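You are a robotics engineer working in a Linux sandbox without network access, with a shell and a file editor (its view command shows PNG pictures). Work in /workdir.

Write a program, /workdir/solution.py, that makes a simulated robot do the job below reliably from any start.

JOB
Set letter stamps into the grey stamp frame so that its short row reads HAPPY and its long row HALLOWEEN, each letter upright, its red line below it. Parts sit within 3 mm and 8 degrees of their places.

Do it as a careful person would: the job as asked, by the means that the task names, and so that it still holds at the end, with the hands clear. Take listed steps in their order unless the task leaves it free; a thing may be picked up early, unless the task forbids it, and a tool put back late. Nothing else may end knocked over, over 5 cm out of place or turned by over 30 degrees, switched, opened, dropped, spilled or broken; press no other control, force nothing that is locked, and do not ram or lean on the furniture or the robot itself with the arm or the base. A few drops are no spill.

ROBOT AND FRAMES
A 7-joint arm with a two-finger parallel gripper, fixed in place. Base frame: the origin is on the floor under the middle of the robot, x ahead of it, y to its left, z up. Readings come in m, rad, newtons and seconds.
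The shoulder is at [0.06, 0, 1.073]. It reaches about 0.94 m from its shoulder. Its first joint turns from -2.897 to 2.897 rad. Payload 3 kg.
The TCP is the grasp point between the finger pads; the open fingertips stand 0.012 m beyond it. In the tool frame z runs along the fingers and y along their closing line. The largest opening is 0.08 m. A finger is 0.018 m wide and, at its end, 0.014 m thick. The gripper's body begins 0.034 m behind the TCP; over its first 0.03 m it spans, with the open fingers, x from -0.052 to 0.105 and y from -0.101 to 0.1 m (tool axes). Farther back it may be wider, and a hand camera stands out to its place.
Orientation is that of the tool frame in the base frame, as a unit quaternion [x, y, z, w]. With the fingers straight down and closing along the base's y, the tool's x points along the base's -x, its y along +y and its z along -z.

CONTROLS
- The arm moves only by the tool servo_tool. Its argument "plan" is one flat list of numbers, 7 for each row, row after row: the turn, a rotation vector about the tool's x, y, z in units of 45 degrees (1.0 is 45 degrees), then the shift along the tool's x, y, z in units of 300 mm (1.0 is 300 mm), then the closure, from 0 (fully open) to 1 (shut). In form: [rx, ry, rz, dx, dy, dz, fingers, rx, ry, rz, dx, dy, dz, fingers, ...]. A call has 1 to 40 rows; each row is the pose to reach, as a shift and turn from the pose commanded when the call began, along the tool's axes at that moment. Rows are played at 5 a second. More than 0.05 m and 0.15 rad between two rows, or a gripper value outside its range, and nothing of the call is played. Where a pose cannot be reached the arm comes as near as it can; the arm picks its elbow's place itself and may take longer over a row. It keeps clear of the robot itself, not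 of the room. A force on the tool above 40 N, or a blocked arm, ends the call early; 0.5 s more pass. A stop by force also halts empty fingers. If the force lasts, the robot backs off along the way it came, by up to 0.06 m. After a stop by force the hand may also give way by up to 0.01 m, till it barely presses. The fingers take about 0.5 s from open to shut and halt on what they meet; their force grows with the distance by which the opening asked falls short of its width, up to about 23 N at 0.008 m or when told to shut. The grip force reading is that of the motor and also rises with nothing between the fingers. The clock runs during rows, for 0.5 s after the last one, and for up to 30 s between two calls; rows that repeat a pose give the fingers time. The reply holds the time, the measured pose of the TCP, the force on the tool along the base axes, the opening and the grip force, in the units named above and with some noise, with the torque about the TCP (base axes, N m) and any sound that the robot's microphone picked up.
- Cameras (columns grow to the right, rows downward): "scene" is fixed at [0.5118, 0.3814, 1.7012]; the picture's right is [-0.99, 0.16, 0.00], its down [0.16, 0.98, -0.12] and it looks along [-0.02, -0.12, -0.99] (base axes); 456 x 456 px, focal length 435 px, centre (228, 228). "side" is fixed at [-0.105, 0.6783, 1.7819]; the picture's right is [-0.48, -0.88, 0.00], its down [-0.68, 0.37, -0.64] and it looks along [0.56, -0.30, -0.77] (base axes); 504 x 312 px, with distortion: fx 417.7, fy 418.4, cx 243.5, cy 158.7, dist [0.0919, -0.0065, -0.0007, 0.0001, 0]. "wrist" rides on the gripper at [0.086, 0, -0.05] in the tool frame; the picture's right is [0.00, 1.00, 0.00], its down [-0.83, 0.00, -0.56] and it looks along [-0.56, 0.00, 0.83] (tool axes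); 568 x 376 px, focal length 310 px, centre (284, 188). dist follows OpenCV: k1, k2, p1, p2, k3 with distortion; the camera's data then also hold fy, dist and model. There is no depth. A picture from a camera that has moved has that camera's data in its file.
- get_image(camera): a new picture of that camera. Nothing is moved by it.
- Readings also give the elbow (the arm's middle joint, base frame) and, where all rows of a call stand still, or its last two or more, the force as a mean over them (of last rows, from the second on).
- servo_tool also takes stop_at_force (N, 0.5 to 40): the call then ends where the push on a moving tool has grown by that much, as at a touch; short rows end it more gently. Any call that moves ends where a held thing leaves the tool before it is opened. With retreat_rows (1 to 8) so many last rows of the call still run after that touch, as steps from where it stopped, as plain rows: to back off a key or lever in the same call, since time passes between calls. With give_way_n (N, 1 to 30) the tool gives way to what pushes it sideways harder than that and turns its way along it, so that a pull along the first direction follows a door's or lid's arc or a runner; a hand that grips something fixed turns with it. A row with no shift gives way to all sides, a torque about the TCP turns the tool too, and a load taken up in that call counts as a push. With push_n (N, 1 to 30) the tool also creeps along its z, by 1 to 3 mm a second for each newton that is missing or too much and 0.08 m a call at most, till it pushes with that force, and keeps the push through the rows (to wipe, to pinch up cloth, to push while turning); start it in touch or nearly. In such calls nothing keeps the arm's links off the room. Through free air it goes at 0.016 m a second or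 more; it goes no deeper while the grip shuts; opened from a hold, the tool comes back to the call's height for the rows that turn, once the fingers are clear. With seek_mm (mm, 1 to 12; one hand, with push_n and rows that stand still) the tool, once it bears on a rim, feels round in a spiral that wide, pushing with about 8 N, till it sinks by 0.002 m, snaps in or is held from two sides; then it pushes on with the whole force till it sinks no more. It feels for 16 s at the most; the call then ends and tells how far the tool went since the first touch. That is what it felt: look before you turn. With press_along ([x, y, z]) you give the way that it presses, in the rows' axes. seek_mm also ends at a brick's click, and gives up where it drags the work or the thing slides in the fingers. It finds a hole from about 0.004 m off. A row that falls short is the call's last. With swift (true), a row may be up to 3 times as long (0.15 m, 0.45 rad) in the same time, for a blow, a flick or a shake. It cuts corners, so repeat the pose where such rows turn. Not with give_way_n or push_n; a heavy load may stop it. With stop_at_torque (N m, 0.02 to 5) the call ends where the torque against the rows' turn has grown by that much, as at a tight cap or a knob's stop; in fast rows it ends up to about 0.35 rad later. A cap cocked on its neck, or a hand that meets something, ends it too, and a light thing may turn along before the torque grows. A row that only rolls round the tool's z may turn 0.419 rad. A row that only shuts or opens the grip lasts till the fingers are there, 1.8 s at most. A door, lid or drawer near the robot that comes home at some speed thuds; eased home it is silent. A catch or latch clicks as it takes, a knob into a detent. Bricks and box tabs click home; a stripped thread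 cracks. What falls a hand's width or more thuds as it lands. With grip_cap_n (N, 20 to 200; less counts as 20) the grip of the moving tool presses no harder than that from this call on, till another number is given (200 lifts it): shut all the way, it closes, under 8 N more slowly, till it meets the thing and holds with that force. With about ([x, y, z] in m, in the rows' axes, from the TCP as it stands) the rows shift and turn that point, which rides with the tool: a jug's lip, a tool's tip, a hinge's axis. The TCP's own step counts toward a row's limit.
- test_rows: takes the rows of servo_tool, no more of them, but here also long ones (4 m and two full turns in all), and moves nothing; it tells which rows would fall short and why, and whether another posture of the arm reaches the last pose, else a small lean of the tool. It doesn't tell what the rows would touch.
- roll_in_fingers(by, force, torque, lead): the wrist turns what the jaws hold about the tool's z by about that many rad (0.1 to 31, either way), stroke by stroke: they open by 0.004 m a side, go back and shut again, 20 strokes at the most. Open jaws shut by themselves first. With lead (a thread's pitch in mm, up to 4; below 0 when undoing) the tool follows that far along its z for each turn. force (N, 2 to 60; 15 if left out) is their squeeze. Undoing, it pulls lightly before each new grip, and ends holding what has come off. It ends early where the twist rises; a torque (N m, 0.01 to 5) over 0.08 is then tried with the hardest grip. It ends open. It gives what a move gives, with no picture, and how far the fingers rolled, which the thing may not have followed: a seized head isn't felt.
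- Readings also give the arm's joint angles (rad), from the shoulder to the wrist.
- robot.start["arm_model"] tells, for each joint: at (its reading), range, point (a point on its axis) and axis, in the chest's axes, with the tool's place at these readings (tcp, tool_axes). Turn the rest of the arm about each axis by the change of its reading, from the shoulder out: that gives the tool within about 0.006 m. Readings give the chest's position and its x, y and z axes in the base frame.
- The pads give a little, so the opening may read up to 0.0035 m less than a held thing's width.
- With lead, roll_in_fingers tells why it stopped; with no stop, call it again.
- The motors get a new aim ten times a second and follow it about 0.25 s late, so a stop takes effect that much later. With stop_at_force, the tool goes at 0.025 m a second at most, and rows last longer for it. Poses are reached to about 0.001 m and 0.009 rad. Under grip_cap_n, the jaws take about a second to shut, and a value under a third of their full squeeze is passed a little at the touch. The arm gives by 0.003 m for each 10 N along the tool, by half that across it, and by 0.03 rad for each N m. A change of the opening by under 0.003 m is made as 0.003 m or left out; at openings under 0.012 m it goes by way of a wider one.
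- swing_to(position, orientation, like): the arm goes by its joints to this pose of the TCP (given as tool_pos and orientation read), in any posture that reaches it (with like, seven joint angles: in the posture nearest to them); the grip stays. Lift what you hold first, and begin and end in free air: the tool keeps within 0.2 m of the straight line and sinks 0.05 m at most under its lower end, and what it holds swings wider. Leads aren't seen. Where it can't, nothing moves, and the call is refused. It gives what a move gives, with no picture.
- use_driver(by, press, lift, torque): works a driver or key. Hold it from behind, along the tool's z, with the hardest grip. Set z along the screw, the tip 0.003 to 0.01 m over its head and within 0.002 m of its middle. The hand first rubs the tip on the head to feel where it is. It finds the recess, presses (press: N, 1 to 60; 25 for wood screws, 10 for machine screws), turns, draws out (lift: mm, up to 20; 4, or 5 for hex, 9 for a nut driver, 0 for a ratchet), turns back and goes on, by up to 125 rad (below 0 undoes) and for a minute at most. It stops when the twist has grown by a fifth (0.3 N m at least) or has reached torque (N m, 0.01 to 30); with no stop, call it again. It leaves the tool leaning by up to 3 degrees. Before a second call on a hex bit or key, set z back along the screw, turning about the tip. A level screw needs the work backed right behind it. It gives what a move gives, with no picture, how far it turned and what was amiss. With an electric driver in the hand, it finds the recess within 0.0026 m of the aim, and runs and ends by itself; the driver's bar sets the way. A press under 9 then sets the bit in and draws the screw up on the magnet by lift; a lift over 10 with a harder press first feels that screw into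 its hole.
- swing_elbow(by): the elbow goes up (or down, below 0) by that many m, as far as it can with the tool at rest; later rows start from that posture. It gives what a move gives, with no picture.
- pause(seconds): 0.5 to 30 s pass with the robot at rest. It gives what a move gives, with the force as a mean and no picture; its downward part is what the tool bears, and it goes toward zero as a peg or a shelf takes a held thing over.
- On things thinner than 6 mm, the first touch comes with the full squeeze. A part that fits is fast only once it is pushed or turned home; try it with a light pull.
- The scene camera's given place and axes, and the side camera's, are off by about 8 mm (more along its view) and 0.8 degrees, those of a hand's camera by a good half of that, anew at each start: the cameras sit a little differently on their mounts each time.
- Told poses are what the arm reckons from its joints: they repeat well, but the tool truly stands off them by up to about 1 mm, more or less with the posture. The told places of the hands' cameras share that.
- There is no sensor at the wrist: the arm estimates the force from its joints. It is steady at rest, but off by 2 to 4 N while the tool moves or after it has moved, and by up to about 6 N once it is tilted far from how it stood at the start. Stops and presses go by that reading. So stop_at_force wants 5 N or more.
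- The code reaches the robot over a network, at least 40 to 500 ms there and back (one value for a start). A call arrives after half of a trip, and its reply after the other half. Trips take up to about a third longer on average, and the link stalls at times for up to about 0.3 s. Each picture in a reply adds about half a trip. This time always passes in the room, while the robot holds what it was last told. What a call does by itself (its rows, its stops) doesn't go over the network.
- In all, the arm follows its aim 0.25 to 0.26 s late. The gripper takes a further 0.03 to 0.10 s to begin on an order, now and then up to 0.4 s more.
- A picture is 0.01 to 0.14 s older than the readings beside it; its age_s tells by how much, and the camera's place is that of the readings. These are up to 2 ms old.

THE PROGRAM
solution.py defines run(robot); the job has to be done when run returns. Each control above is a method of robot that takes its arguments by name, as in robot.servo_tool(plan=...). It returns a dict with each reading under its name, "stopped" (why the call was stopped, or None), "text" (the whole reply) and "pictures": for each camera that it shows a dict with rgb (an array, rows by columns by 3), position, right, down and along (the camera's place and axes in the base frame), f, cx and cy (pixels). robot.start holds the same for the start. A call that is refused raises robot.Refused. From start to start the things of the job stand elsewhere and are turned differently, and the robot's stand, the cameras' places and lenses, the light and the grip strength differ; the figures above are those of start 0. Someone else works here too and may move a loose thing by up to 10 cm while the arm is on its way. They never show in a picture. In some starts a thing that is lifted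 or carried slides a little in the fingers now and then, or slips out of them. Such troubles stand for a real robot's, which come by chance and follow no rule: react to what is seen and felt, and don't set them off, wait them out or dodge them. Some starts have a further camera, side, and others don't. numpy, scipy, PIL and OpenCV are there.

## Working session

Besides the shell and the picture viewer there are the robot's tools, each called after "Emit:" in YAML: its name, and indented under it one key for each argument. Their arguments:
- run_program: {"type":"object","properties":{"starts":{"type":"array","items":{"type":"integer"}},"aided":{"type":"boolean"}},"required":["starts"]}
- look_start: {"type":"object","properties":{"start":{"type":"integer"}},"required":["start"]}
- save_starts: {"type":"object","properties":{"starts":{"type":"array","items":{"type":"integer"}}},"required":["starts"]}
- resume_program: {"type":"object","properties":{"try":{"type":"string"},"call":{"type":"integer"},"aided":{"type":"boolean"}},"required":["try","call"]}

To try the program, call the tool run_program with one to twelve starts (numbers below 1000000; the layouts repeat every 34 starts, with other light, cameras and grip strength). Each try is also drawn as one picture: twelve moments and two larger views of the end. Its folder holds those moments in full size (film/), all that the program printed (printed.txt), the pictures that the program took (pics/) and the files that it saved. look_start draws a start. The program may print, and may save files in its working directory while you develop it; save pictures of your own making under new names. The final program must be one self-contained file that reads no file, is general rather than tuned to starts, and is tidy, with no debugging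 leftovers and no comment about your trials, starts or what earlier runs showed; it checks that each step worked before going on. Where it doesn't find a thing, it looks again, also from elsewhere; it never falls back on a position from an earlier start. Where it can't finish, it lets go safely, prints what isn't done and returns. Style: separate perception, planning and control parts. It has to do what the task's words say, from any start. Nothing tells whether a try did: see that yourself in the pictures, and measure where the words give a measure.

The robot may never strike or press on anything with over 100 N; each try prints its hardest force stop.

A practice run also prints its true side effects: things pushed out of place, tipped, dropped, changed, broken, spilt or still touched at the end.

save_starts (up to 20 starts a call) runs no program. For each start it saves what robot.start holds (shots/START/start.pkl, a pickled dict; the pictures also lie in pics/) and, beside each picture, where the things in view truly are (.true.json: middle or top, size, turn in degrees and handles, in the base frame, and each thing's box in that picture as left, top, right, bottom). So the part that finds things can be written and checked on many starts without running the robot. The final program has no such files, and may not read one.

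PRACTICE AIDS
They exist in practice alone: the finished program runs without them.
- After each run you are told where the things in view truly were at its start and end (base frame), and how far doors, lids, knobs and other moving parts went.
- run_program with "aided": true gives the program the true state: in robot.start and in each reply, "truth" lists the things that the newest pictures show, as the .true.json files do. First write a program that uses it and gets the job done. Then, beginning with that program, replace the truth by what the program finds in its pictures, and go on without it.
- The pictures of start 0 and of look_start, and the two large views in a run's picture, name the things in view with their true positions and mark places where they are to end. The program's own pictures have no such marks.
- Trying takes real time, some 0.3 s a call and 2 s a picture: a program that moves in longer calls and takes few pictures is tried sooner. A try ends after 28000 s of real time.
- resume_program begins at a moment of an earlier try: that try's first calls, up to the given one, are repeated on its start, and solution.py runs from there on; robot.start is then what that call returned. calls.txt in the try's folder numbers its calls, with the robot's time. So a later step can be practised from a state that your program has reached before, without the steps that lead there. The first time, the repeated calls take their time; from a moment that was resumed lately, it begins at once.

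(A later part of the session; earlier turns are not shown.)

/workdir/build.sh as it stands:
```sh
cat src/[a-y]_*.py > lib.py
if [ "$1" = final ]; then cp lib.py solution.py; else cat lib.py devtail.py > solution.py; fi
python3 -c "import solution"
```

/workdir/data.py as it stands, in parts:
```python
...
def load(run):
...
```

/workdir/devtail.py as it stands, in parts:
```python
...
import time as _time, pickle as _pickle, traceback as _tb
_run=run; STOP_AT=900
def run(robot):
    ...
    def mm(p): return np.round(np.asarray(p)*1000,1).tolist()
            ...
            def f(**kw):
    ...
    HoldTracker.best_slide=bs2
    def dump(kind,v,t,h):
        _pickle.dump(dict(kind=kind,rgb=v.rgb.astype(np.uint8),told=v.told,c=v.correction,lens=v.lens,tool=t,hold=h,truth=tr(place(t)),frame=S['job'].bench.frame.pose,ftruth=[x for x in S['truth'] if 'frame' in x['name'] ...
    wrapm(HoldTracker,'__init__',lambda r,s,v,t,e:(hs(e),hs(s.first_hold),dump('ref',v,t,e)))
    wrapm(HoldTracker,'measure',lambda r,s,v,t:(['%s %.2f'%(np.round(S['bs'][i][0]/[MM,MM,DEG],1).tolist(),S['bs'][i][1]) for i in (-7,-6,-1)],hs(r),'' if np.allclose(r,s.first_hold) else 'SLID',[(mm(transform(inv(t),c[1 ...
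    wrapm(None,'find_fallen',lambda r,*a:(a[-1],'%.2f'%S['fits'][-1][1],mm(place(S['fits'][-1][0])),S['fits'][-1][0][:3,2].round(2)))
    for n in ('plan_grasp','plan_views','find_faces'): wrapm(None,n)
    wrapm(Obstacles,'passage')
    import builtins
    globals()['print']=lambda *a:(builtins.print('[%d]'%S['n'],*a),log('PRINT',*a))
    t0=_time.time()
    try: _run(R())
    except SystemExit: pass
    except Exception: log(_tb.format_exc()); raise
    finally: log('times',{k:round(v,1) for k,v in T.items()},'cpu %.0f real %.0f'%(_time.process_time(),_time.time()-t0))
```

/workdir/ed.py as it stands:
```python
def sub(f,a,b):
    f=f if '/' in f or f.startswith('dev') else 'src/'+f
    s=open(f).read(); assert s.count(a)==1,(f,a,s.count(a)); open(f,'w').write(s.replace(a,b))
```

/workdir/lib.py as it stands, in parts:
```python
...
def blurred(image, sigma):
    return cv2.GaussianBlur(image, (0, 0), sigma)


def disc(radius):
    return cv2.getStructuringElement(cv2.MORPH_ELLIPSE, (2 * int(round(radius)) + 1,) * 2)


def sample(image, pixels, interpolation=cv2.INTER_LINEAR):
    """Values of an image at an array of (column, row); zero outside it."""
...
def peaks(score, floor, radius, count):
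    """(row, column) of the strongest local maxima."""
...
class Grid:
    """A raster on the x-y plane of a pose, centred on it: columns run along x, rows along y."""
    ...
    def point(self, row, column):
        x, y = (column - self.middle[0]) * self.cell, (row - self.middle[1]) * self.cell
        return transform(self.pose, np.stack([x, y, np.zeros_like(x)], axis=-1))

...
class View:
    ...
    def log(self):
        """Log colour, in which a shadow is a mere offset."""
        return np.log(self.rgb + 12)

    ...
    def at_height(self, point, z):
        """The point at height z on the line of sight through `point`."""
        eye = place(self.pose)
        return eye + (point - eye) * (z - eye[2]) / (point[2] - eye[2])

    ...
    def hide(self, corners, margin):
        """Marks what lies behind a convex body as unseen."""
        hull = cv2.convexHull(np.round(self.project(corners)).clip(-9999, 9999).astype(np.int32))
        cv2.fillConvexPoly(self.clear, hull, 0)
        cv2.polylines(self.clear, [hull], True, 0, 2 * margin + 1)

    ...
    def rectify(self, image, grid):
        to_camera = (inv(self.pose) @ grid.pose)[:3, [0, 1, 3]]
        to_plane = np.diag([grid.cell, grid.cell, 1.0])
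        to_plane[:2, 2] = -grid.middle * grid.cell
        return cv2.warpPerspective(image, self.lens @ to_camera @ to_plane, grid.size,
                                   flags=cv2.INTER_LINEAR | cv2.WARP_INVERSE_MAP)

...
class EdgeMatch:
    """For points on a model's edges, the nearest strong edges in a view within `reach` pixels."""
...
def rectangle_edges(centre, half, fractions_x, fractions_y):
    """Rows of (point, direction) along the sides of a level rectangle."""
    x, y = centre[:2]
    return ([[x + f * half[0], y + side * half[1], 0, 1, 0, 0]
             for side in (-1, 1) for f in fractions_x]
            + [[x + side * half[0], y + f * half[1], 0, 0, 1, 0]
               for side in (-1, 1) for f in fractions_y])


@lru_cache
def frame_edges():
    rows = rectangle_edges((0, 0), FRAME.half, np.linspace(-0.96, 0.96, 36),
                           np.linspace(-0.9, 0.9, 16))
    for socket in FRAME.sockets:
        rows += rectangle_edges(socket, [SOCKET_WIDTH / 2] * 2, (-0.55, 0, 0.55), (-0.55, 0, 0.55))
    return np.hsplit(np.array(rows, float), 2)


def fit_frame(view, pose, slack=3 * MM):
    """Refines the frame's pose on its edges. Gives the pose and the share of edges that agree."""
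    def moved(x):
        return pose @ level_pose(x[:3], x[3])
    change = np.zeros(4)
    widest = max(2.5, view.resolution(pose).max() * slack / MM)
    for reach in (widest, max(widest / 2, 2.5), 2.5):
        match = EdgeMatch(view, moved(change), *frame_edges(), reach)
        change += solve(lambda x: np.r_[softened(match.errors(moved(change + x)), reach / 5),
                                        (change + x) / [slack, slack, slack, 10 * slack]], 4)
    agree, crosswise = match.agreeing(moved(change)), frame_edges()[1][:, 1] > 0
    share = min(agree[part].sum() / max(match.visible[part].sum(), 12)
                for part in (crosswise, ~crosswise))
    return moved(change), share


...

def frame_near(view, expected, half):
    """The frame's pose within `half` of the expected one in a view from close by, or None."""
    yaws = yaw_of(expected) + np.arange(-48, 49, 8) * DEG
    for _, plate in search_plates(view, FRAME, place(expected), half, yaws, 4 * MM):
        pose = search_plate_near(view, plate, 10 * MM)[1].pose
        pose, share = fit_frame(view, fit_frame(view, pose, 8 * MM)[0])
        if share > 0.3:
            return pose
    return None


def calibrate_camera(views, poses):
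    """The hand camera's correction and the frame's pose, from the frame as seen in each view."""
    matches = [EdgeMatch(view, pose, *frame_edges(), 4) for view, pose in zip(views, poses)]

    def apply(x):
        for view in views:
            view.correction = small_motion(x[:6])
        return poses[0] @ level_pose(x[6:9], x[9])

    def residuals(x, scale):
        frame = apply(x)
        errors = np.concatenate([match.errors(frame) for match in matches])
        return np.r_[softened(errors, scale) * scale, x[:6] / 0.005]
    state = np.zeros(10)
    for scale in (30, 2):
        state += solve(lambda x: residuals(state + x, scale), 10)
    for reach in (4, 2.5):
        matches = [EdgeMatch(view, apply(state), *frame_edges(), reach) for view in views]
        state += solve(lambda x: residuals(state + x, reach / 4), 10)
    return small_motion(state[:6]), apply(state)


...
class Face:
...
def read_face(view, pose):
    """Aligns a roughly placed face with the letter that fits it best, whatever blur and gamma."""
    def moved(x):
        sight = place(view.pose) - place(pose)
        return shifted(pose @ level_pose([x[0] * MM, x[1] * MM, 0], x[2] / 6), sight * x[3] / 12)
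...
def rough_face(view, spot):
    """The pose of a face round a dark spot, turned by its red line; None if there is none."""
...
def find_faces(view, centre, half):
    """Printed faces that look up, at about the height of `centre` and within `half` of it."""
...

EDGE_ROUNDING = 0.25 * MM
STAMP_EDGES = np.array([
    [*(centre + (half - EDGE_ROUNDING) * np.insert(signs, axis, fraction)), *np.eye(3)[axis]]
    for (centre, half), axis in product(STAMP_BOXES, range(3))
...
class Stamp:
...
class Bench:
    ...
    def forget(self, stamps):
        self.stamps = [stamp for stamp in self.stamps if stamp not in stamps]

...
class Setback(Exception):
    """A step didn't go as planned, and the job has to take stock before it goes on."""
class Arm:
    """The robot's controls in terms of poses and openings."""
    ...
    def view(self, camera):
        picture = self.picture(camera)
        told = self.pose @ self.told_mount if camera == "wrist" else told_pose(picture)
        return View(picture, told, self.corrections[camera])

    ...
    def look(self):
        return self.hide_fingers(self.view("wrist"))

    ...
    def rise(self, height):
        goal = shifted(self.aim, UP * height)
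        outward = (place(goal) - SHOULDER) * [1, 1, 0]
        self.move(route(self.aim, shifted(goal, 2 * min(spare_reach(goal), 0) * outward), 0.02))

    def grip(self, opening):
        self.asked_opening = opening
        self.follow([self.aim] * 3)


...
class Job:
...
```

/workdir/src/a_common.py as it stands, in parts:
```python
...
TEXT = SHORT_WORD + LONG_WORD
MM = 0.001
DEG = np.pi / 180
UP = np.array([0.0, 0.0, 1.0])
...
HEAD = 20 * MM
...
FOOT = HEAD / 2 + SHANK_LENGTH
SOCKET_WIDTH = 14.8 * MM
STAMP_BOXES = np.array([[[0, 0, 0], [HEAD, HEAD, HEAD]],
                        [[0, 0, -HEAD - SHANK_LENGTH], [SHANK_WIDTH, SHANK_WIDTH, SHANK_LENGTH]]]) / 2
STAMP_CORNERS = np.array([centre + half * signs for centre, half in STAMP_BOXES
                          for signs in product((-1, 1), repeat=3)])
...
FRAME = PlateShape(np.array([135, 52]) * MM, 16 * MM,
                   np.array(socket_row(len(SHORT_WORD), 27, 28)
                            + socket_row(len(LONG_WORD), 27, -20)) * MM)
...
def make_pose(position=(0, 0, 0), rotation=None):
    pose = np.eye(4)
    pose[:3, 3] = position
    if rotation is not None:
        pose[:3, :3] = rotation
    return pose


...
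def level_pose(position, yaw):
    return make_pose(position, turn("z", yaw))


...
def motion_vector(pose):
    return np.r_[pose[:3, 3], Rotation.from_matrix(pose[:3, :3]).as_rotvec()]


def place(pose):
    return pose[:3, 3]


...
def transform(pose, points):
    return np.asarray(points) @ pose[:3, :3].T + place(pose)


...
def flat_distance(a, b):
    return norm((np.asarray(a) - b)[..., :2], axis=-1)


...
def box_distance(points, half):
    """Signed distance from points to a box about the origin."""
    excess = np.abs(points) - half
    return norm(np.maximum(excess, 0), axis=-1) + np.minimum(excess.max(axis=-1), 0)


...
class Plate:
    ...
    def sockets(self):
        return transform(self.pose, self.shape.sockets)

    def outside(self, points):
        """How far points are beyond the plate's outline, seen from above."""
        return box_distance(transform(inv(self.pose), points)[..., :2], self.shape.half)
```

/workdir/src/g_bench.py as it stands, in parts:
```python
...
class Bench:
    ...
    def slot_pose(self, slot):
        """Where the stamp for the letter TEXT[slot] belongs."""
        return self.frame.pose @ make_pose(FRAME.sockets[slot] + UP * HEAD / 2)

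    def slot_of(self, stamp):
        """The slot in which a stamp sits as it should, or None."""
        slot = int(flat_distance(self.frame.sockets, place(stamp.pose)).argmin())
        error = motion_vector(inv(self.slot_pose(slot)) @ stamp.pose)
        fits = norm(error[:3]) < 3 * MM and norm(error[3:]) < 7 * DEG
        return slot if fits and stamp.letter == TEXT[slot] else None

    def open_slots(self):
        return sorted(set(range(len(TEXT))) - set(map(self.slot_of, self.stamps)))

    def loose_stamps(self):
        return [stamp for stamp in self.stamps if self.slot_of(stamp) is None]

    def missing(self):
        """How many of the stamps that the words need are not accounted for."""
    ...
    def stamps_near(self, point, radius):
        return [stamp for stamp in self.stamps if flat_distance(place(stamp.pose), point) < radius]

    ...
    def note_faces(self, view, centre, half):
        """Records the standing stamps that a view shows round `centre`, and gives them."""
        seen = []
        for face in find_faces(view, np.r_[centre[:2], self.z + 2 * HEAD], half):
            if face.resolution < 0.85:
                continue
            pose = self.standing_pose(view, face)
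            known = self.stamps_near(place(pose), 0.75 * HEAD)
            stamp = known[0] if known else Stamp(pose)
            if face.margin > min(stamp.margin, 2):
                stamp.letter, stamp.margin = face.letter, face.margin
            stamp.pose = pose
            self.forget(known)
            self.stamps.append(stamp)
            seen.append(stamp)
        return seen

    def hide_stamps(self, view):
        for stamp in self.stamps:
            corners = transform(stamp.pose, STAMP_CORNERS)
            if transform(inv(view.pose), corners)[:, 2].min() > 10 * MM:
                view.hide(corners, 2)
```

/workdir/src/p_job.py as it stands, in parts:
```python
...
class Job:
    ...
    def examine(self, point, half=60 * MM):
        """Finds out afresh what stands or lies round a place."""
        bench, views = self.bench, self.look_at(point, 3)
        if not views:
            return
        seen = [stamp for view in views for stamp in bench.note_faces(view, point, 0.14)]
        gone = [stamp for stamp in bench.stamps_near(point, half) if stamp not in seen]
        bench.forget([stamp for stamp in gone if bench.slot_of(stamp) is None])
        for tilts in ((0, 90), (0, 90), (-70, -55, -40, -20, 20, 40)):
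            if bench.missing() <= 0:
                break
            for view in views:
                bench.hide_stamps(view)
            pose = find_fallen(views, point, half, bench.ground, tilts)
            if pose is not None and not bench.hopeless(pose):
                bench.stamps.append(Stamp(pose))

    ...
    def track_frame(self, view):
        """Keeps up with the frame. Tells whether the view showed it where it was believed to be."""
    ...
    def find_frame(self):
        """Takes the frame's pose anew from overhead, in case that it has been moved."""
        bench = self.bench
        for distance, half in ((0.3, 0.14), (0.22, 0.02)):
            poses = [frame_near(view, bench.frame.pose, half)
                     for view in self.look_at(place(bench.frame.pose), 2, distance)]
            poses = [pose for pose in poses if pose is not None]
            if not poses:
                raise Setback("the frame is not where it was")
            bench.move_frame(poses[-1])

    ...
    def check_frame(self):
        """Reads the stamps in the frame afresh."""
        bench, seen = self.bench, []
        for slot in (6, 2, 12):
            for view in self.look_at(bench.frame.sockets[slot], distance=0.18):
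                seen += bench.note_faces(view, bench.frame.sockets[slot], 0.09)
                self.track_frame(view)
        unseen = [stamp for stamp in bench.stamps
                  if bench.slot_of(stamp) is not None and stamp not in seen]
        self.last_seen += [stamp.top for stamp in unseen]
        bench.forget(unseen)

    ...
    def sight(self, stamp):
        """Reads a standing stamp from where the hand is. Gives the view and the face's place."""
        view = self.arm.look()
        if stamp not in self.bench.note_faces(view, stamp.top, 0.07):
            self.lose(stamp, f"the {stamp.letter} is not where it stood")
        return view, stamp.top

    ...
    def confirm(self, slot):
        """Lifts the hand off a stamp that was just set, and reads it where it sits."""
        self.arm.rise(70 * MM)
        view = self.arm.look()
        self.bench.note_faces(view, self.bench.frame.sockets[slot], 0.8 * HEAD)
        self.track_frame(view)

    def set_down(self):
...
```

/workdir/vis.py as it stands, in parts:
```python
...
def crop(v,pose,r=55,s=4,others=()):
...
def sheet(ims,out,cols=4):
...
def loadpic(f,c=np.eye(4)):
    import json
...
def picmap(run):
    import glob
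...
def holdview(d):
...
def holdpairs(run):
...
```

View /workdir/v/f23.png

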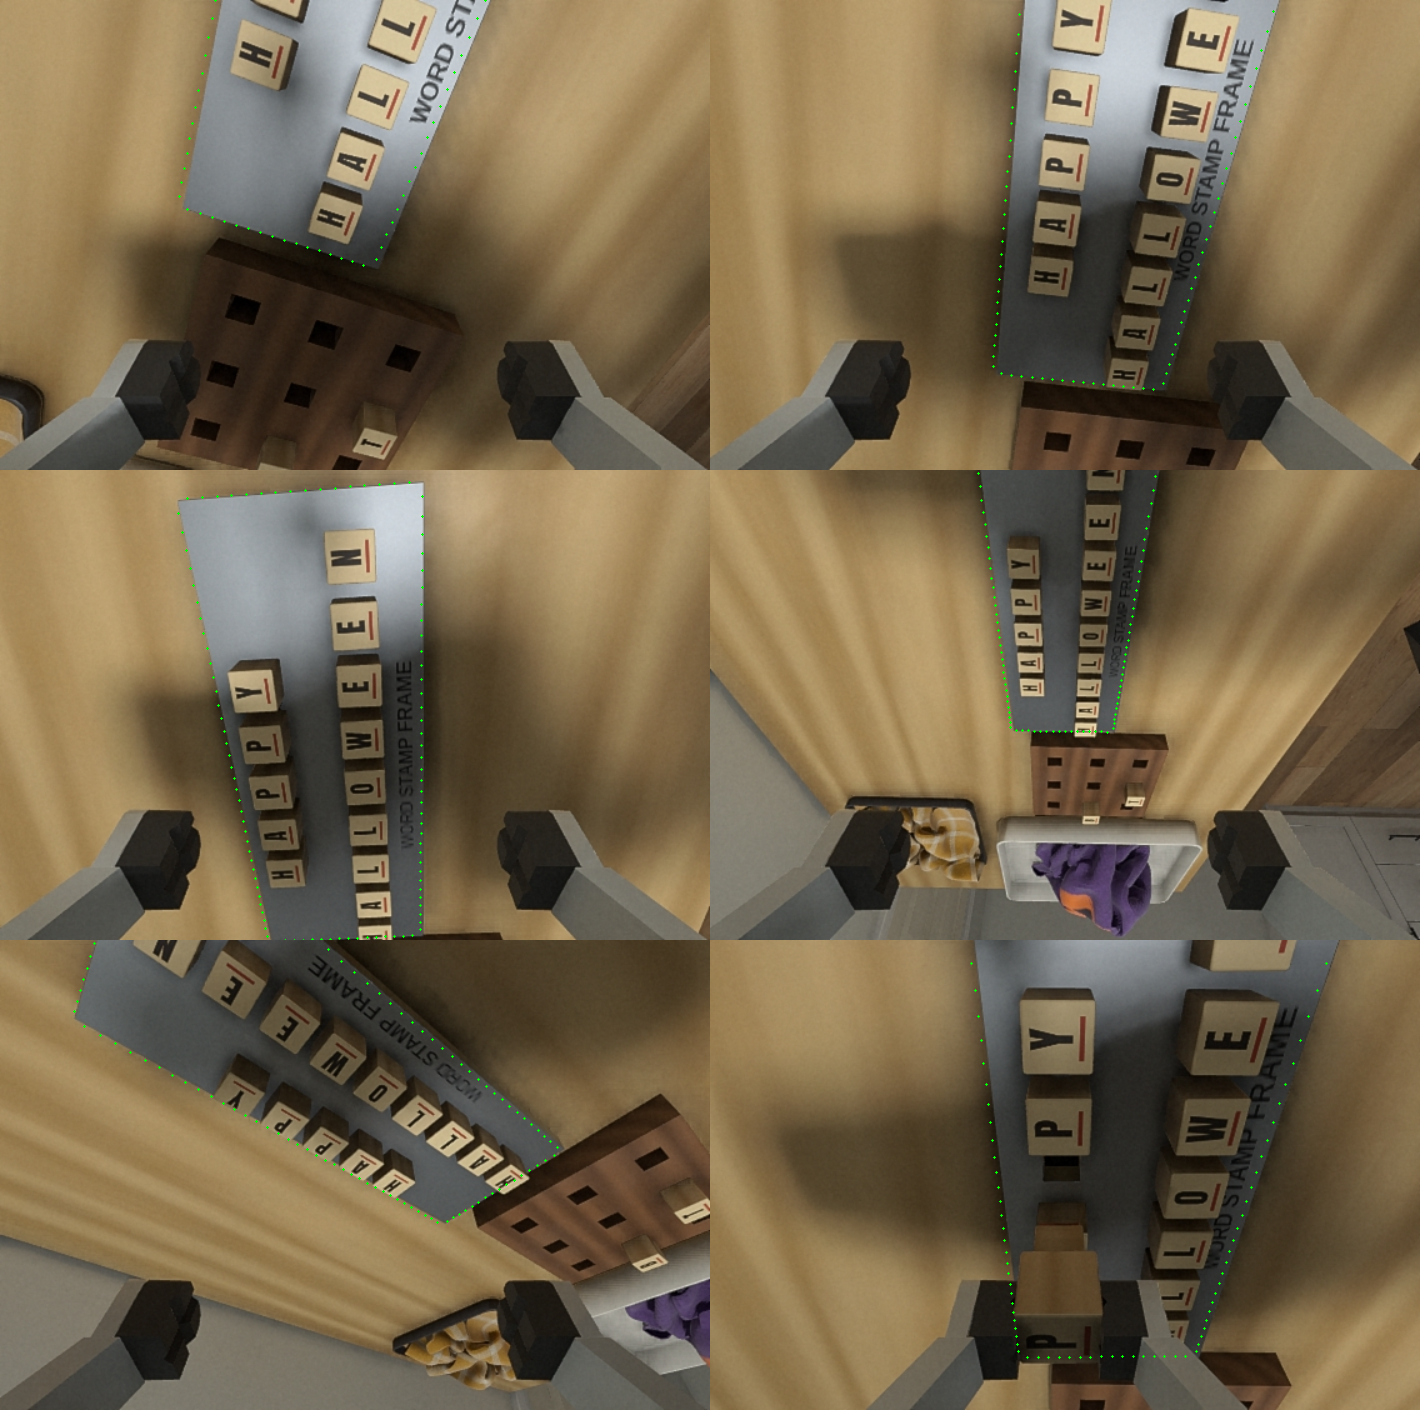

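```bash
cd /workdir && cp lib.py lib_old.py && cat > e1.py <<'E'
from ed import sub
sub('c_plates.py','''    x, y = centre[:2]
    return ([[x + f * half[0], y + side * half[1], 0, 1, 0, 0]
             for side in (-1, 1) for f in fractions_x]
            + [[x + side * half[0], y + f * half[1], 0, 0, 1, 0]
               for side in (-1, 1) for f in fractions_y])


@lru_cache
def frame_edges():
    rows = rectangle_edges((0, 0), FRAME.half, np.linspace(-0.96, 0.96, 36),
                           np.linspace(-0.9, 0.9, 16))
    for socket in FRAME.sockets:
        rows += rectangle_edges(socket, [SOCKET_WIDTH / 2] * 2, (-0.55, 0, 0.55), (-0.55, 0, 0.55))
    return np.hsplit(np.array(rows, float), 2)


def fit_frame(view, pose, slack=3 * MM):
''','''    x, y, z = centre
    return ([[x + f * half[0], y + side * half[1], z, 1, 0, 0]
             for side in (-1, 1) for f in fractions_x]
            + [[x + side * half[0], y + f * half[1], z, 0, 1, 0]
               for side in (-1, 1) for f in fractions_y])


def frame_edges(view, pose, filled=()):
    """Points and directions along the visible edges of the frame and of the stamps set in it."""
    rows = rectangle_edges((0, 0, 0), FRAME.half, np.linspace(-0.96, 0.96, 36),
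                           np.linspace(-0.9, 0.9, 16))
    for slot, socket in enumerate(FRAME.sockets):
        height, half, fractions = ((HEAD, HEAD / 2 - EDGE_ROUNDING, (-0.4, 0.4)) if slot in filled
                                   else (0, SOCKET_WIDTH / 2, (-0.55, 0, 0.55)))
        rows += rectangle_edges(socket + UP * height, (half, half), fractions, fractions)
    points, directions = np.hsplit(np.array(rows, float), 2)
    sight = transform(inv(pose), place(view.pose)) - points
    rays = points + sight / sight[:, 2:] * np.linspace(2 * MM, HEAD, 5)[:, None, None]
    free = np.ones(len(points), bool)
    for slot in filled:
        free &= box_distance(rays - FRAME.sockets[slot] - UP * HEAD / 2, HEAD / 2).min(axis=0) > MM
    return points[free], directions[free]


def fit_frame(view, pose, slack=3 * MM, filled=()):
''')
sub('c_plates.py','''    change = np.zeros(4)
    widest''','''    change, (points, directions) = np.zeros(4), frame_edges(view, pose, filled)
    widest''')
sub('c_plates.py','match = EdgeMatch(view, moved(change), *frame_edges(), reach)','match = EdgeMatch(view, moved(change), points, directions, reach)')
sub('c_plates.py','frame_edges()[1][:, 1] > 0','directions[:, 1] > 0')
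sub('c_plates.py','def frame_near(view, expected, half):','def frame_near(view, expected, half, filled=()):')
sub('c_plates.py','''        pose, share = fit_frame(view, fit_frame(view, pose, 8 * MM)[0])
''','''        for slack in (8 * MM, 3 * MM):
            pose, share = fit_frame(view, pose, slack, filled)
''')
sub('c_plates.py','''    matches = [EdgeMatch(view, pose, *frame_edges(), 4) for view, pose in zip(views, poses)]
''','''    edges = frame_edges(views[0], poses[0])
    matches = [EdgeMatch(view, pose, *edges, 4) for view, pose in zip(views, poses)]
''')
sub('c_plates.py','EdgeMatch(view, apply(state), *frame_edges(), reach)','EdgeMatch(view, apply(state), *edges, reach)')
sub('e_stamps.py','EDGE_ROUNDING = 0.25 * MM\n','')
sub('a_common.py','SOCKET_WIDTH = 14.8 * MM\n','EDGE_ROUNDING = 0.25 * MM\nSOCKET_WIDTH = 14.8 * MM\n')
E
python3 e1.py && sh build.sh && cat data.py | head -30 && cat > t15.py <<'E'
from vis import *
import sys, lib_old
rng=np.random.default_rng(0)
A=[]
for run in sys.argv[1:]:
    L=open('runs/%s/trace.txt'%run).read().split('\n')
    slot=None; calls={}
    for i,l in enumerate(L):
        if 'take slot' in l: slot=int(l.split('take slot')[1].split()[0])
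        if 'measure ->' in l and ('move_frame' in L[i+1] or 'find_frame' in L[i+1]): calls[int(l.split()[0])]=slot
    for ref,d,k in holdpairs(run):
        if d['n'] not in calls or d['n']>330: continue
        s=calls[d['n']]; filled=list(range(s))
        if run=='016_start23' and d['n']>260: filled=[i for i in range(14) if i!=2]
        def mk():
            v=holdview(d); v.hide(transform(d['tool']@d['hold'],STAMP_CORNERS),4)
            for side in (-1,1):
                v.hide(transform(d['tool'],[[x,side*(.0097+y),z] for x in(-.01,.01) for y,z in np.array([[0,12],[15,12],[0,-12],[28,-40]])*MM]),4)
            return v
        F=d['frame']; v=mk()
        for i in filled: v.hide(transform(F@make_pose(FRAME.sockets[i]+UP*.01),STAMP_CORNERS),2)
        po,so=lib_old.fit_frame(v,F)
        pn,sn=fit_frame(mk(),F,filled=filled)
        pp,sp=fit_frame(mk(),F@level_pose([*rng.uniform(-2,2,2)*MM,0],rng.uniform(-.5,.5)*DEG),filled=filled)
        a=rng.uniform(0,7); pw,sw=fit_frame(mk(),F@level_pose(np.array([np.cos(a),np.sin(a),0])*rng.uniform(8,40)*MM,rng.uniform(-3,3)*DEG),filled=filled)
        e=lambda p:(transform(inv(po)@p,FRAME.sockets[s])-FRAME.sockets[s])*1000
        A.append([s,so,sn,*e(pn),norm(e(pp)-e(pn)),sw*(norm(e(pw))>2)])
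        if run=='016_start23' and d['n']>260: print(np.round(A[-1],2))
A=np.array(A); np.set_printoptions(precision=2,suppress=True)
for s in range(14):
    B=A[A[:,0]==s]; print(s,len(B),'share min',B[:,1:3].min(0),'mean',B[:,3:6].mean(0),'sd',B[:,3:6].std(0),'pert',B[:,6].max().round(2),'wrong',B[:,7].max().round(2))
E
python3 t15.py $(ls runs | grep 016_)
```

```text
from lib import *
import pickle,glob
def load(run):
    D=pickle.load(open(run+'/log.pkl','rb'))
    for e in D['log']:
        if e['cam']=='wrist':
            v=View(e['pic'],told_pose(e['pic']),D['c'])
            for side in (-1, 1):
                finger = [[x, side * (e['opening'] / 2 + y), z] for x in (-10 * MM, 10 * MM)
                          for y, z in np.array([[0, 12], [15, 12], [0, -12], [28, -40]]) * MM]
                v.hide(transform(e['tool'], finger), 4)
        else: v=View(e['pic'],told_pose(e['pic']),np.eye(4))
        yield D,e,v
[ 2.    0.    0.76 -0.45  0.07 -0.02  0.    0.19]
[ 2.    0.    0.76 -0.73  0.07 -0.03  0.    0.15]
[ 2.    0.    0.76 -0.31  0.07 -0.01  0.    0.19]
[ 2.    0.    0.69 -0.47  0.06  0.01  0.    0.14]
[ 2.    0.    0.83 -0.88  0.07  0.05  0.    0.09]
0 9 share min [0.81 0.81] mean [-0. -0.  0.] sd [0. 0. 0.] pert 0.02 wrong 0.27
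1 8 share min [0.79 0.76] mean [ 0.01 -0.   -0.  ] sd [0.01 0.   0.01] pert 0.0 wrong 0.8
2 13 share min [0.   0.69] mean [-0.21  0.03 -0.  ] sd [0.31 0.03 0.02] pert 0.02 wrong 0.24
3 8 share min [0.76 0.76] mean [ 0.02 -0.   -0.  ] sd [0.02 0.   0.01] pert 0.01 wrong 0.23
4 8 share min [0.8 0.8] mean [ 0.01 -0.   -0.  ] sd [0.02 0.   0.01] pert 0.0 wrong 0.58
5 8 share min [0.78 0.72] mean [-0.01 -0.01 -0.  ] sd [0.07 0.01 0.07] pert 0.01 wrong 0.39
6 17 share min [0.71 0.65] mean [-0.    0.    0.04] sd [0.05 0.01 0.07] pert 0.06 wrong 0.51
7 9 share min [0.59 0.69] mean [ 0.05 -0.03  0.06] sd [0.09 0.04 0.09] pert 0.01 wrong 0.26
8 8 share min [0.67 0.72] mean [ 0.09 -0.01  0.04] sd [0.09 0.03 0.11] pert 0.0 wrong 0.71
9 9 share min [0.67 0.68] mean [0.16 0.02 0.18] sd [0.12 0.04 0.17] pert 0.02 wrong 0.31
10 9 share min [0.8  0.62] mean [0.13 0.04 0.12] sd [0.06 0.04 0.1 ] pert 0.01 wrong 0.43
11 11 share min [0.8 0.7] mean [0.06 0.02 0.05] sd [0.08 0.02 0.07] pert 0.3 wrong 0.26
12 8 share min [0.85 0.82] mean [-0.01  0.02 -0.09] sd [0.01 0.02 0.04] pert 0.01 wrong 0.35
13 8 share min [0.84 0.83] mean [-0.03  0.   -0.05] sd [0.02 0.01 0.04] pert 0.01 wrong 0.25
```

```bash
cd /workdir && cat > e2.py <<'E'
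from ed import sub
sub('g_bench.py','''        error = motion_vector(inv(self.slot_pose(slot)) @ stamp.pose)
        fits = norm(error[:3]) < 3 * MM and norm(error[3:]) < 7 * DEG
        return slot if fits and stamp.letter == TEXT[slot] else None

    def open_slots(self):
        return sorted(set(range(len(TEXT))) - set(map(self.slot_of, self.stamps)))
''','''        error = motion_vector(inv(self.slot_pose(slot)) @ stamp.pose)
        # Down in its socket a stamp has under 1 mm of play: more than that is the camera's error.
        fits = abs(error[2]) < 3 * MM and norm(error[:2]) < 5 * MM and norm(error[3:]) < 7 * DEG
        return slot if fits and stamp.letter == TEXT[slot] else None

    def filled_slots(self):
        return set(map(self.slot_of, self.stamps)) - {None}

    def open_slots(self):
        return sorted(set(range(len(TEXT))) - self.filled_slots())
''')
sub('p_job.py','''        bench.hide_stamps(view)
        pose, share = fit_frame(view, bench.frame.pose)
''','''        pose, share = fit_frame(view, bench.frame.pose, filled=bench.filled_slots())
''')
sub('p_job.py','frame_near(view, bench.frame.pose, half)','frame_near(view, bench.frame.pose, half, bench.filled_slots())')
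sub('p_job.py','''                seen += bench.note_faces(view, bench.frame.sockets[slot], 0.09)
                self.track_frame(view)
''','''                self.track_frame(view)
                seen += bench.note_faces(view, bench.frame.sockets[slot], 0.09)
''')
sub('p_job.py','''        view = self.arm.look()
        self.bench.note_faces(view, self.bench.frame.sockets[slot], 0.8 * HEAD)
        self.track_frame(view)
''','''        view = self.arm.look()
        self.track_frame(view)
        self.bench.note_faces(view, self.bench.frame.sockets[slot], 0.8 * HEAD)
''')
E
python3 e2.py; cat src/d_letters.py | cut -c1-160
```

```text
# ======================================================================================
# Perception: the printed faces of standing stamps
# ======================================================================================

# The type face as outlines (x, y, x, y, ...) in tenths of a millimetre. It includes letters
# that the words don't need, so that they aren't taken for ones that they do.
GLYPHS = {
    "A": [[-32, -42, -21, 76, 17, 76, 28, -42, 8, -42, 6, -22, -9, -22, -11, -42],
          [-7, -5, 4, -5, -2, 54]],
    "B": [[-28, -42, -28, 76, 1, 76, 16, 73, 25, 63, 27, 38, 17, 23, 26, 13, 28, -20, 20, -37,
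           8, -42], [-6, 31, 5, 34, 5, 55, -6, 58], [-6, -22, 6, -19, 6, 9, -6, 13]],
    "E": [[-24, -42, -24, 76, 22, 76, 22, 55, -2, 55, -2, 29, 21, 29, 21, 9, -2, 9, -2, -21,
           23, -21, 23, -42]],
    "H": [[-30, -42, -30, 76, -8, 76, -8, 32, 5, 32, 5, 76, 27, 76, 27, -42, 5, -42, 5, 13,
           -8, 13, -8, -42]],
    "L": [[-23, -42, -23, 76, -1, 76, -1, -23, 23, -23, 23, -42]],
    "N": [[-29, -42, -29, 76, -6, 76, 7, 20, 7, 76, 28, 76, 28, -42, 6, -42, -7, 16, -7, -42]],
    "O": [[-29, -18, -29, 52, -22, 69, -10, 75, 6, 75, 19, 68, 25, 53, 25, -19, 19, -34, 6, -41,
           -10, -41, -22, -34], [-8, -16, -8, 50, -2, 56, 4, 50, 4, -16, -2, -22]],
    "P": [[-28, -42, -28, 76, 10, 76, 22, 68, 27, 55, 27, 23, 18, 9, 7, 5, -6, 5, -6, -42],
          [-6, 25, 2, 25, 6, 32, 6, 49, 2, 55, -6, 55]],
    "R": [[-28, -42, -28, 76, 14, 76, 26, 65, 29, 47, 28, 30, 19, 20, 27, 9, 27, -42, 5, -42,
           5, 8, -5, 12, -5, -42], [-5, 31, 6, 34, 6, 53, -5, 56]],
    "S": [[-3, -41, -19, -36, -27, -21, -28, 1, -8, 1, -8, -16, -1, -22, 5, -18, 6, -7, 0, 6,
           -24, 30, -28, 48, -26, 61, -19, 71, -2, 75, 19, 68, 24, 58, 25, 42, 6, 42, 5, 51,
           -2, 56, -8, 51, -7, 42, 21, 14, 26, 0, 26, -17, 18, -36]],
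    "T": [[-12, -42, -12, 54, -26, 54, -26, 76, 24, 76, 24, 54, 10, 54, 10, -42]],
    "W": [[-34, -42, -47, 76, -26, 76, -19, 2, -11, 76, 9, 76, 17, 2, 23, 76, 44, 76, 32, -42,
           6, -42, -1, 14, -8, -42]],
    "Y": [[-12, -42, -12, -1, -30, 76, -10, 76, -2, 38, 6, 76, 27, 76, 9, -1, 9, -42]],
}
RED_LINE = [[-60, -74, -60, -62, 60, -62, 60, -74]]
LETTERS = "".join(GLYPHS)
FACE_HALF = 8.5 * MM
FACE_CELL = 0.5 * MM


@lru_cache
def printed_faces():
    """Darkness and redness of each letter's face."""
    size = Grid(np.eye(4), FACE_HALF, FACE_CELL).size

    def filled(outlines):
        fine = np.zeros(np.multiply(size, 5), np.float32)
        cv2.fillPoly(fine, [np.reshape(line, (-1, 2)) + len(fine) // 2 for line in outlines], 1)
        return cv2.resize(fine, size, interpolation=cv2.INTER_AREA)
    line = filled(RED_LINE)
    return np.array([np.dstack([0.8 * ink + 0.66 * line, 0.04 * ink + 0.48 * line])
                     for ink in map(filled, GLYPHS.values())])


def unit_patterns(patches):
    """Two-channel patches as unit vectors, free of an even or evenly sloping light."""
    size = patches.shape[-2]
    basis = np.vstack([np.ones(size * size), np.indices((size, size)).reshape(2, -1) - size // 2])
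    basis /= norm(basis, axis=1, keepdims=True)
    flat = patches.reshape(len(patches), -1, 2)
    flat = (flat - basis.T @ (basis @ flat)).reshape(len(patches), -1)
    return flat / (norm(flat, axis=1, keepdims=True) + 1e-6)


def face_templates(resolution):
    sigma = 0.6 * MM / FACE_CELL / np.maximum(resolution, 0.3)
    return ndimage.gaussian_filter(printed_faces(), (0, sigma[1], sigma[0], 0), mode="constant")


def face_colours(view, faces, step=1):
    points = Grid(np.eye(4), FACE_HALF, FACE_CELL).points[step - 1::step, step - 1::step]
    pixels = view.project(np.array([transform(face, points) for face in faces]))
    return np.maximum(sample(view.rgb, pixels, cv2.INTER_CUBIC), 0) + 1


def darkness_and_redness(rgb):
    rgb = rgb / rgb.mean(axis=(1, 2), keepdims=True)
    return np.stack([-rgb[..., 1], 1.5 * (rgb[..., 0] - rgb[..., 1])], axis=-1)


@dataclass
class Face:
    pose: np.ndarray    # middle of the face, at the height that its apparent size tells
    letter: str
    score: float        # correlation with that letter
    margin: float       # how much worse the next best letter fits, as a ratio of squared errors
    resolution: float


def read_face(view, pose):
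    """Aligns a roughly placed face with the letter that fits it best, whatever blur and gamma."""
    def moved(x):
        sight = place(view.pose) - place(pose)
        return shifted(pose @ level_pose([x[0] * MM, x[1] * MM, 0], x[2] / 6), sight * x[3] / 12)
    templates = unit_patterns(face_templates(view.resolution(pose)))
    for probe in (0.6, 0.4, 0.25, 0.25, 0.25):
        steps = np.vstack([np.zeros(4), probe * np.eye(4), -probe * np.eye(4)])
        rgb = face_colours(view, [moved(step) for step in steps])
        rgb = np.concatenate([rgb, [rgb[0] ** 1.5, blurred(rgb[0], 0.8)]])
        patterns = unit_patterns(darkness_and_redness(rgb))
        slopes = np.vstack([(patterns[1:5] - patterns[5:9]) / (2 * probe),
                            patterns[9:] - patterns[0]]).T
        gaps = (templates - patterns[0]).T
        changes = np.linalg.solve(slopes.T @ slopes + 5e-4 * np.eye(6), slopes.T @ gaps)
        errors = ((gaps - slopes @ changes) ** 2).sum(axis=0)
        best, second = np.argsort(errors)[:2]
        pose = moved(np.clip(changes[:, best], -2 * probe, 2 * probe))
    return Face(pose, LETTERS[best], 1 - errors[best] / 2, errors[second] / errors[best],
                view.resolution(pose).min())


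def rough_face(view, spot):
    """The pose of a face round a dark spot, turned by its red line; None if there is none."""
    resolution = view.resolution(make_pose(spot))
    if resolution.min() < 0.6:
        return None

    def best_of(guesses, templates):
        stress_line = [1, 3]
        patterns = unit_patterns(darkness_and_redness(face_colours(view, guesses, 2)) * stress_line)
        scores = (patterns @ unit_patterns(templates[:, 1::2, 1::2] * stress_line).T).max(axis=1)
        return guesses[scores.argmax()], scores.max()
    pose, score = best_of([level_pose(spot, yaw) @ make_pose([0, y * MM, 0])
                           for yaw in np.arange(0, 360, 15) * DEG for y in range(-5, 4)],
                          face_templates(np.array([0.7, 0.7])).mean(axis=0, keepdims=True))
    if score < 0.45:
        return None
    pose, score = best_of([pose @ level_pose([x * MM / 2, y * MM / 2, 0], yaw * 6 * DEG)
                           for x, y, yaw in product(range(-3, 4), range(-1, 2), range(-2, 3))],
                          face_templates(np.minimum(resolution, 1.2)))
    return pose if score > 0.6 else None


def find_faces(view, centre, half):
    """Printed faces that look up, at about the height of `centre` and within `half` of it."""
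    grid = Grid(make_pose(centre), half, MM)
    green = view.rectify(view.log[..., 1], grid)
    darkness = blurred(cv2.morphologyEx(green, cv2.MORPH_BLACKHAT, disc(6)), 2.5)
    darkness *= cv2.erode(view.rectify(view.clear, grid), disc(6))
    faces = []
    for peak in peaks(darkness, 0.1, 7, 80):
        spot = grid.point(*peak)
        if any(norm(view.at_height(place(f.pose), centre[2]) - spot) < 0.6 * HEAD for f in faces):
            continue
        pose = rough_face(view, spot)
        if pose is not None:
            face = read_face(view, pose)
            corners = transform(face.pose, np.array(list(product((-7, 7), (-8, 8), [0]))) * MM)
            if face.score > 0.93 and view.sees(corners).all():
                faces.append(face)
    return faces
```

```bash
cd /workdir && cat > e3.py <<'E'
from ed import sub
sub('p_job.py','''        self.arm.rise(70 * MM)
        view = self.arm.look()
        self.track_frame(view)
        self.bench.note_faces(view, self.bench.frame.sockets[slot], 0.8 * HEAD)
''','''        stamp = Stamp(self.bench.slot_pose(slot), TEXT[slot])
        self.bench.stamps.append(stamp)
        self.arm.rise(70 * MM)
        view = self.arm.look()
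        self.track_frame(view)
        if stamp not in self.bench.note_faces(view, stamp.top, 0.8 * HEAD):
            self.bench.forget([stamp])
            raise Setback("the stamp is not seen in its socket")
''')
E
python3 e3.py; sh build.sh; grep -c "confirm -> \[\]" runs/01[456]*/trace.txt | grep -v ":0"; for r in 016_start13 016_start28 016_start14 015_start6 015_start9 015_start11; do echo == $r; grep -B3 "examine ->" runs/$r/trace.txt | cut -c1-170; done
```

```text
runs/015_start11/trace.txt:1
runs/015_start9/trace.txt:1
runs/016_start13/trace.txt:1
== 016_start13
196 381s   insert -> True
198 383s move_frame ([-0.2, 0.1, -0.1, 0.2], 'share 0.75')
198 383s   confirm -> []
204 395s   examine -> ([440.3, 431.4, 765.8], 'AABEEHHLLNOPPRSTWY', 0, [])
== 016_start28
156 316s take slot 7 L r0.790 tw153 ln-0 z0.7720 sp9 op30 cost 0.00 [0.0, 0.0, 6.0] p-0.0
161 324s PRINT At letter 3 (L) of HALLOWEEN: the L is not where it stood.
168 337s   find_fallen -> ((0, 90), '0.78', [279.6, 697.4, 750.9], array([0.33, 0.94, 0.  ]))
168 337s   examine -> ([343.2, 737.0, 776.0], '?AABEEHHLNOPPRSTWY', 0, [('l', [0.278, 0.69, 0.75], 70.0, 90)])
--
192 393s   set_down -> r0.719 tw-90 ln-0 z0.7565 sp77
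195 397s   survey -> ('AABEEHHLNOPPRSTWY', 1)
201 408s   find_fallen -> ((0, 90), '0.55', [342.6, 660.7, 750.7], array([ 0.91, -0.42,  0.08]))
201 408s   examine -> ([341.1, 661.4, 751.2], '?AABEEHHLNOPPRSTWY', 0, [('l', [0.334, 0.664, 0.75], -23.0, 90)])
== 016_start14
110 193s   confirm -> [('P', [0.2, 0.1, -0.0, 0.0, 0.0, -6.8])]
110 193s take slot 4 Y r0.799 tw200 ln-5 z0.7694 sp15 op30 cost 0.13 [0.0, 0.0, 6.0] p-5.0
115 200s PRINT At letter 5 (Y) of HAPPY: the Y is not where it stood.
122 213s   examine -> ([455.5, 694.6, 773.4], 'AABEEHHLLNOPPRSTWY', 0, [])
--
222 390s   find_fallen -> ((0, 90), '0.48', [726.8, 384.9, 749.0], array([-0.95,  0.18, -0.23]))
222 390s   find_fallen -> ((0, 90), '0.48', [726.8, 384.9, 749.0], array([-0.95,  0.18, -0.23]))
222 390s   find_fallen -> ((-70, -55, -40, -20, 20, 40), '0.75', [745.2, 381.2, 747.1], array([ 0.98, -0.17, -0.08]))
222 390s   examine -> ([682.8, 385.5, 819.7], '?AABEEHHLLNOPPRSTY', 0, [('w', [0.738, 0.382, 0.75], 157.0, 90)])
--
232 426s   set_down -> r0.765 tw90 ln0 z0.7533 sp30
235 430s   survey -> ('AABEEHHLLNOPPRSTY', 1)
241 440s   find_fallen -> ((0, 90), '0.69', [711.1, 402.2, 749.0], array([-0.54,  0.84,  0.08]))
241 440s   examine -> ([711.7, 401.8, 747.5], '?AABEEHHLLNOPPRSTY', 0, [('w', [0.716, 0.395, 0.75], -59.0, 90)])
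== 015_start6
19 32s   calibrate -> (8, [1.2, -0.2, -7.2, 4.6, -1.1, 2.6], [462.9, 363.2, 756.3])
26 49s   take_overview -> (2, 12)
38 75s   survey -> ('AABEEHLLNOPPRSTWY', 1)
44 91s   examine -> ([523.9, 83.8, 760.3], 'AABEEHHLLNOPPRSTWY', 0, [])
== 015_start9
208 430s   insert -> True
210 432s move_frame ([-0.1, -0.2, -0.3, -1.9], 'share 0.71')
210 432s   confirm -> []
216 445s   examine -> ([461.0, 414.8, 767.5], 'AABEEHHLLNOPPRSTWY', 0, [])
== 015_start11
48 101s take slot 0 H r0.515 tw-76 ln-0 z0.7737 sp281 op30 cost 0.00 [0.0, 0.0, 6.0] p-0.0
53 112s PRINT At letter 1 (H) of HAPPY: the H is not where it stood.
60 125s   find_fallen -> ((0, 90), '0.71', [511.7, 284.6, 752.1], array([-0.72,  0.7 ,  0.  ]))
60 125s   examine -> ([474.5, 302.9, 777.7], '?AABEEHLLNOPPRSTWY', 0, [('h', [0.518, 0.281, 0.75], 125.0, 90)])
--
204 418s   insert -> True
206 420s move_frame ([0.5, -0.7, -0.8, 0.4], 'share 0.67')
206 420s   confirm -> []
212 433s   examine -> ([494.1, 384.9, 767.6], 'AABEEHHLLNOPPRSTWY', 0, [])
```

```bash
cd /workdir && cat > t16.py <<'E'
from vis import *
ims=[]
for run,n,p in (('016_start13',198,[440.3, 431.4, 776]),('015_start9',210,[461.0, 414.8, 776]),('015_start11',206,[494.1, 384.9, 776])):
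    pm=picmap(run); c=np.load('runs/%s/corr.npy'%run); v=loadpic(pm[n],c); p=np.array(p)*MM
    ims.append(crop(v,make_pose(p),60,3))
    grid = Grid(make_pose(p), .016, MM)
    green = v.rectify(v.log[..., 1], grid)
    darkness = blurred(cv2.morphologyEx(green, cv2.MORPH_BLACKHAT, disc(6)), 2.5)
    for peak in peaks(darkness, 0.1, 7, 80):
        s=grid.point(*peak); r=rough_face(v,s); f=r is not None and read_face(v,r)
        print(run,np.round((s-p)*1000),round(float(darkness[peak]),2),f and (f.letter,round(f.score,3)))
    print([(f.letter,round(f.score,3),np.round((place(f.pose)-p)*1000)) for f in find_faces(v,p,.03)])
sheet(ims,'v/cf.png',3)
E
python3 t16.py
```

```text
016_start13 [-9.  7.  0.] 1.04 ('N', np.float64(0.752))
016_start13 [-2. -2.  0.] 0.53 ('L', np.float64(0.991))
016_start13 [ -2. -16.   0.] 0.32 False
016_start13 [ 16. -16.   0.] 0.27 False
016_start13 [16. -1.  0.] 0.24 False
[('L', np.float64(0.991), array([-1., -1., -1.])), ('L', np.float64(0.982), array([-21.,  17.,  -2.]))]
015_start9 [-16.   5.   0.] 1.16 ('N', np.float64(0.751))
015_start9 [-3. -1.  0.] 0.58 ('L', np.float64(0.989))
015_start9 [ 16. -13.   0.] 0.21 False
[('A', np.float64(0.986), array([-19.,  19.,   0.])), ('L', np.float64(0.989), array([-2., -0., -1.]))]
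015_start11 [-7. 10.  0.] 1.12 ('N', np.float64(0.763))
015_start11 [0. 0. 0.] 0.46 ('L', np.float64(0.99))
015_start11 [16. -1.  0.] 0.22 False
015_start11 [  0. -16.   0.] 0.2 False
015_start11 [ 16. -16.   0.] 0.16 False
[('A', np.float64(0.974), array([-18.,  17.,   1.])), ('L', np.float64(0.99), array([ 2., -0.,  0.]))]
```

View /workdir/v/cf.png

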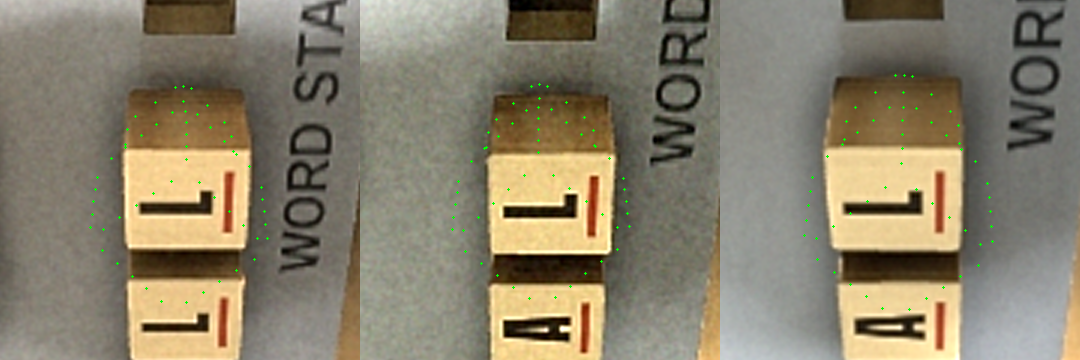

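```bash
cd /workdir && cat > e4.py <<'E'
from ed import sub
sub('d_letters.py','''def find_faces(view, centre, half):
    """Printed faces that look up, at about the height of `centre` and within `half` of it."""
''','''def find_faces(view, centre, half, expected=()):
    """Printed faces that look up, at about the height of `centre` and within `half` of it.

    They are looked for at dark spots and at the expected places.
    """
''')
sub('d_letters.py','''    faces = []
    for peak in peaks(darkness, 0.1, 7, 80):
        spot = grid.point(*peak)
''','''    faces, dark_spots = [], [grid.point(*peak) for peak in peaks(darkness, 0.1, 7, 80)]
    for spot in dark_spots + [view.at_height(point, centre[2]) for point in expected]:
''')
sub('g_bench.py','''        seen = []
        for face in find_faces(view, np.r_[centre[:2], self.z + 2 * HEAD], half):
''','''        seen, expected = [], [stamp.top for stamp in self.stamps_near(centre, half)]
        for face in find_faces(view, np.r_[centre[:2], self.z + 2 * HEAD], half, expected):
''')
sub('devtail.py','''    import builtins
''','''    if INJECT:
        import random
        rnd=random.Random(int(robot.start['pictures']['wrist']['rgb'].sum()))
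        skip=set(rnd.sample(range(13),2)); drops=set(rnd.sample(range(1,14),INJECT)); log('INJECT',skip,drops)
        jf=Job.fill; ji=Job.insert; am=Arm.move
        def fill(j,k):
            if k in skip: skip.discard(k); return
            return jf(j,k)
        def insert(j,k):
            S['drop']=k in drops; drops.discard(k); return ji(j,k)
        def move(a,poses):
            if not S.get('drop'): return am(a,poses)
            S['drop']=False; b=S['job'].bench
            over=[i for i,p in enumerate(poses) if min(q.outside(place(p)) for q in b.plates)<.008 and flat_distance(place(p),place(poses[-1]))>.004 and flat_distance(place(p),place(poses[0]))>.004]
            i=rnd.choice(over or [len(poses)-1]); am(a,poses[:i+1]); a.grip(.024); a.grip(0); log('DROP at',mm(transform(inv(b.frame.pose),place(a.pose)))); return False
        Job.fill=fill; Job.insert=insert; Arm.move=move
    import builtins
''')
sub('devtail.py','STOP_AT=900','STOP_AT=800; INJECT=4')
E
python3 e4.py; sh build.sh
```

```text
(no output)
```

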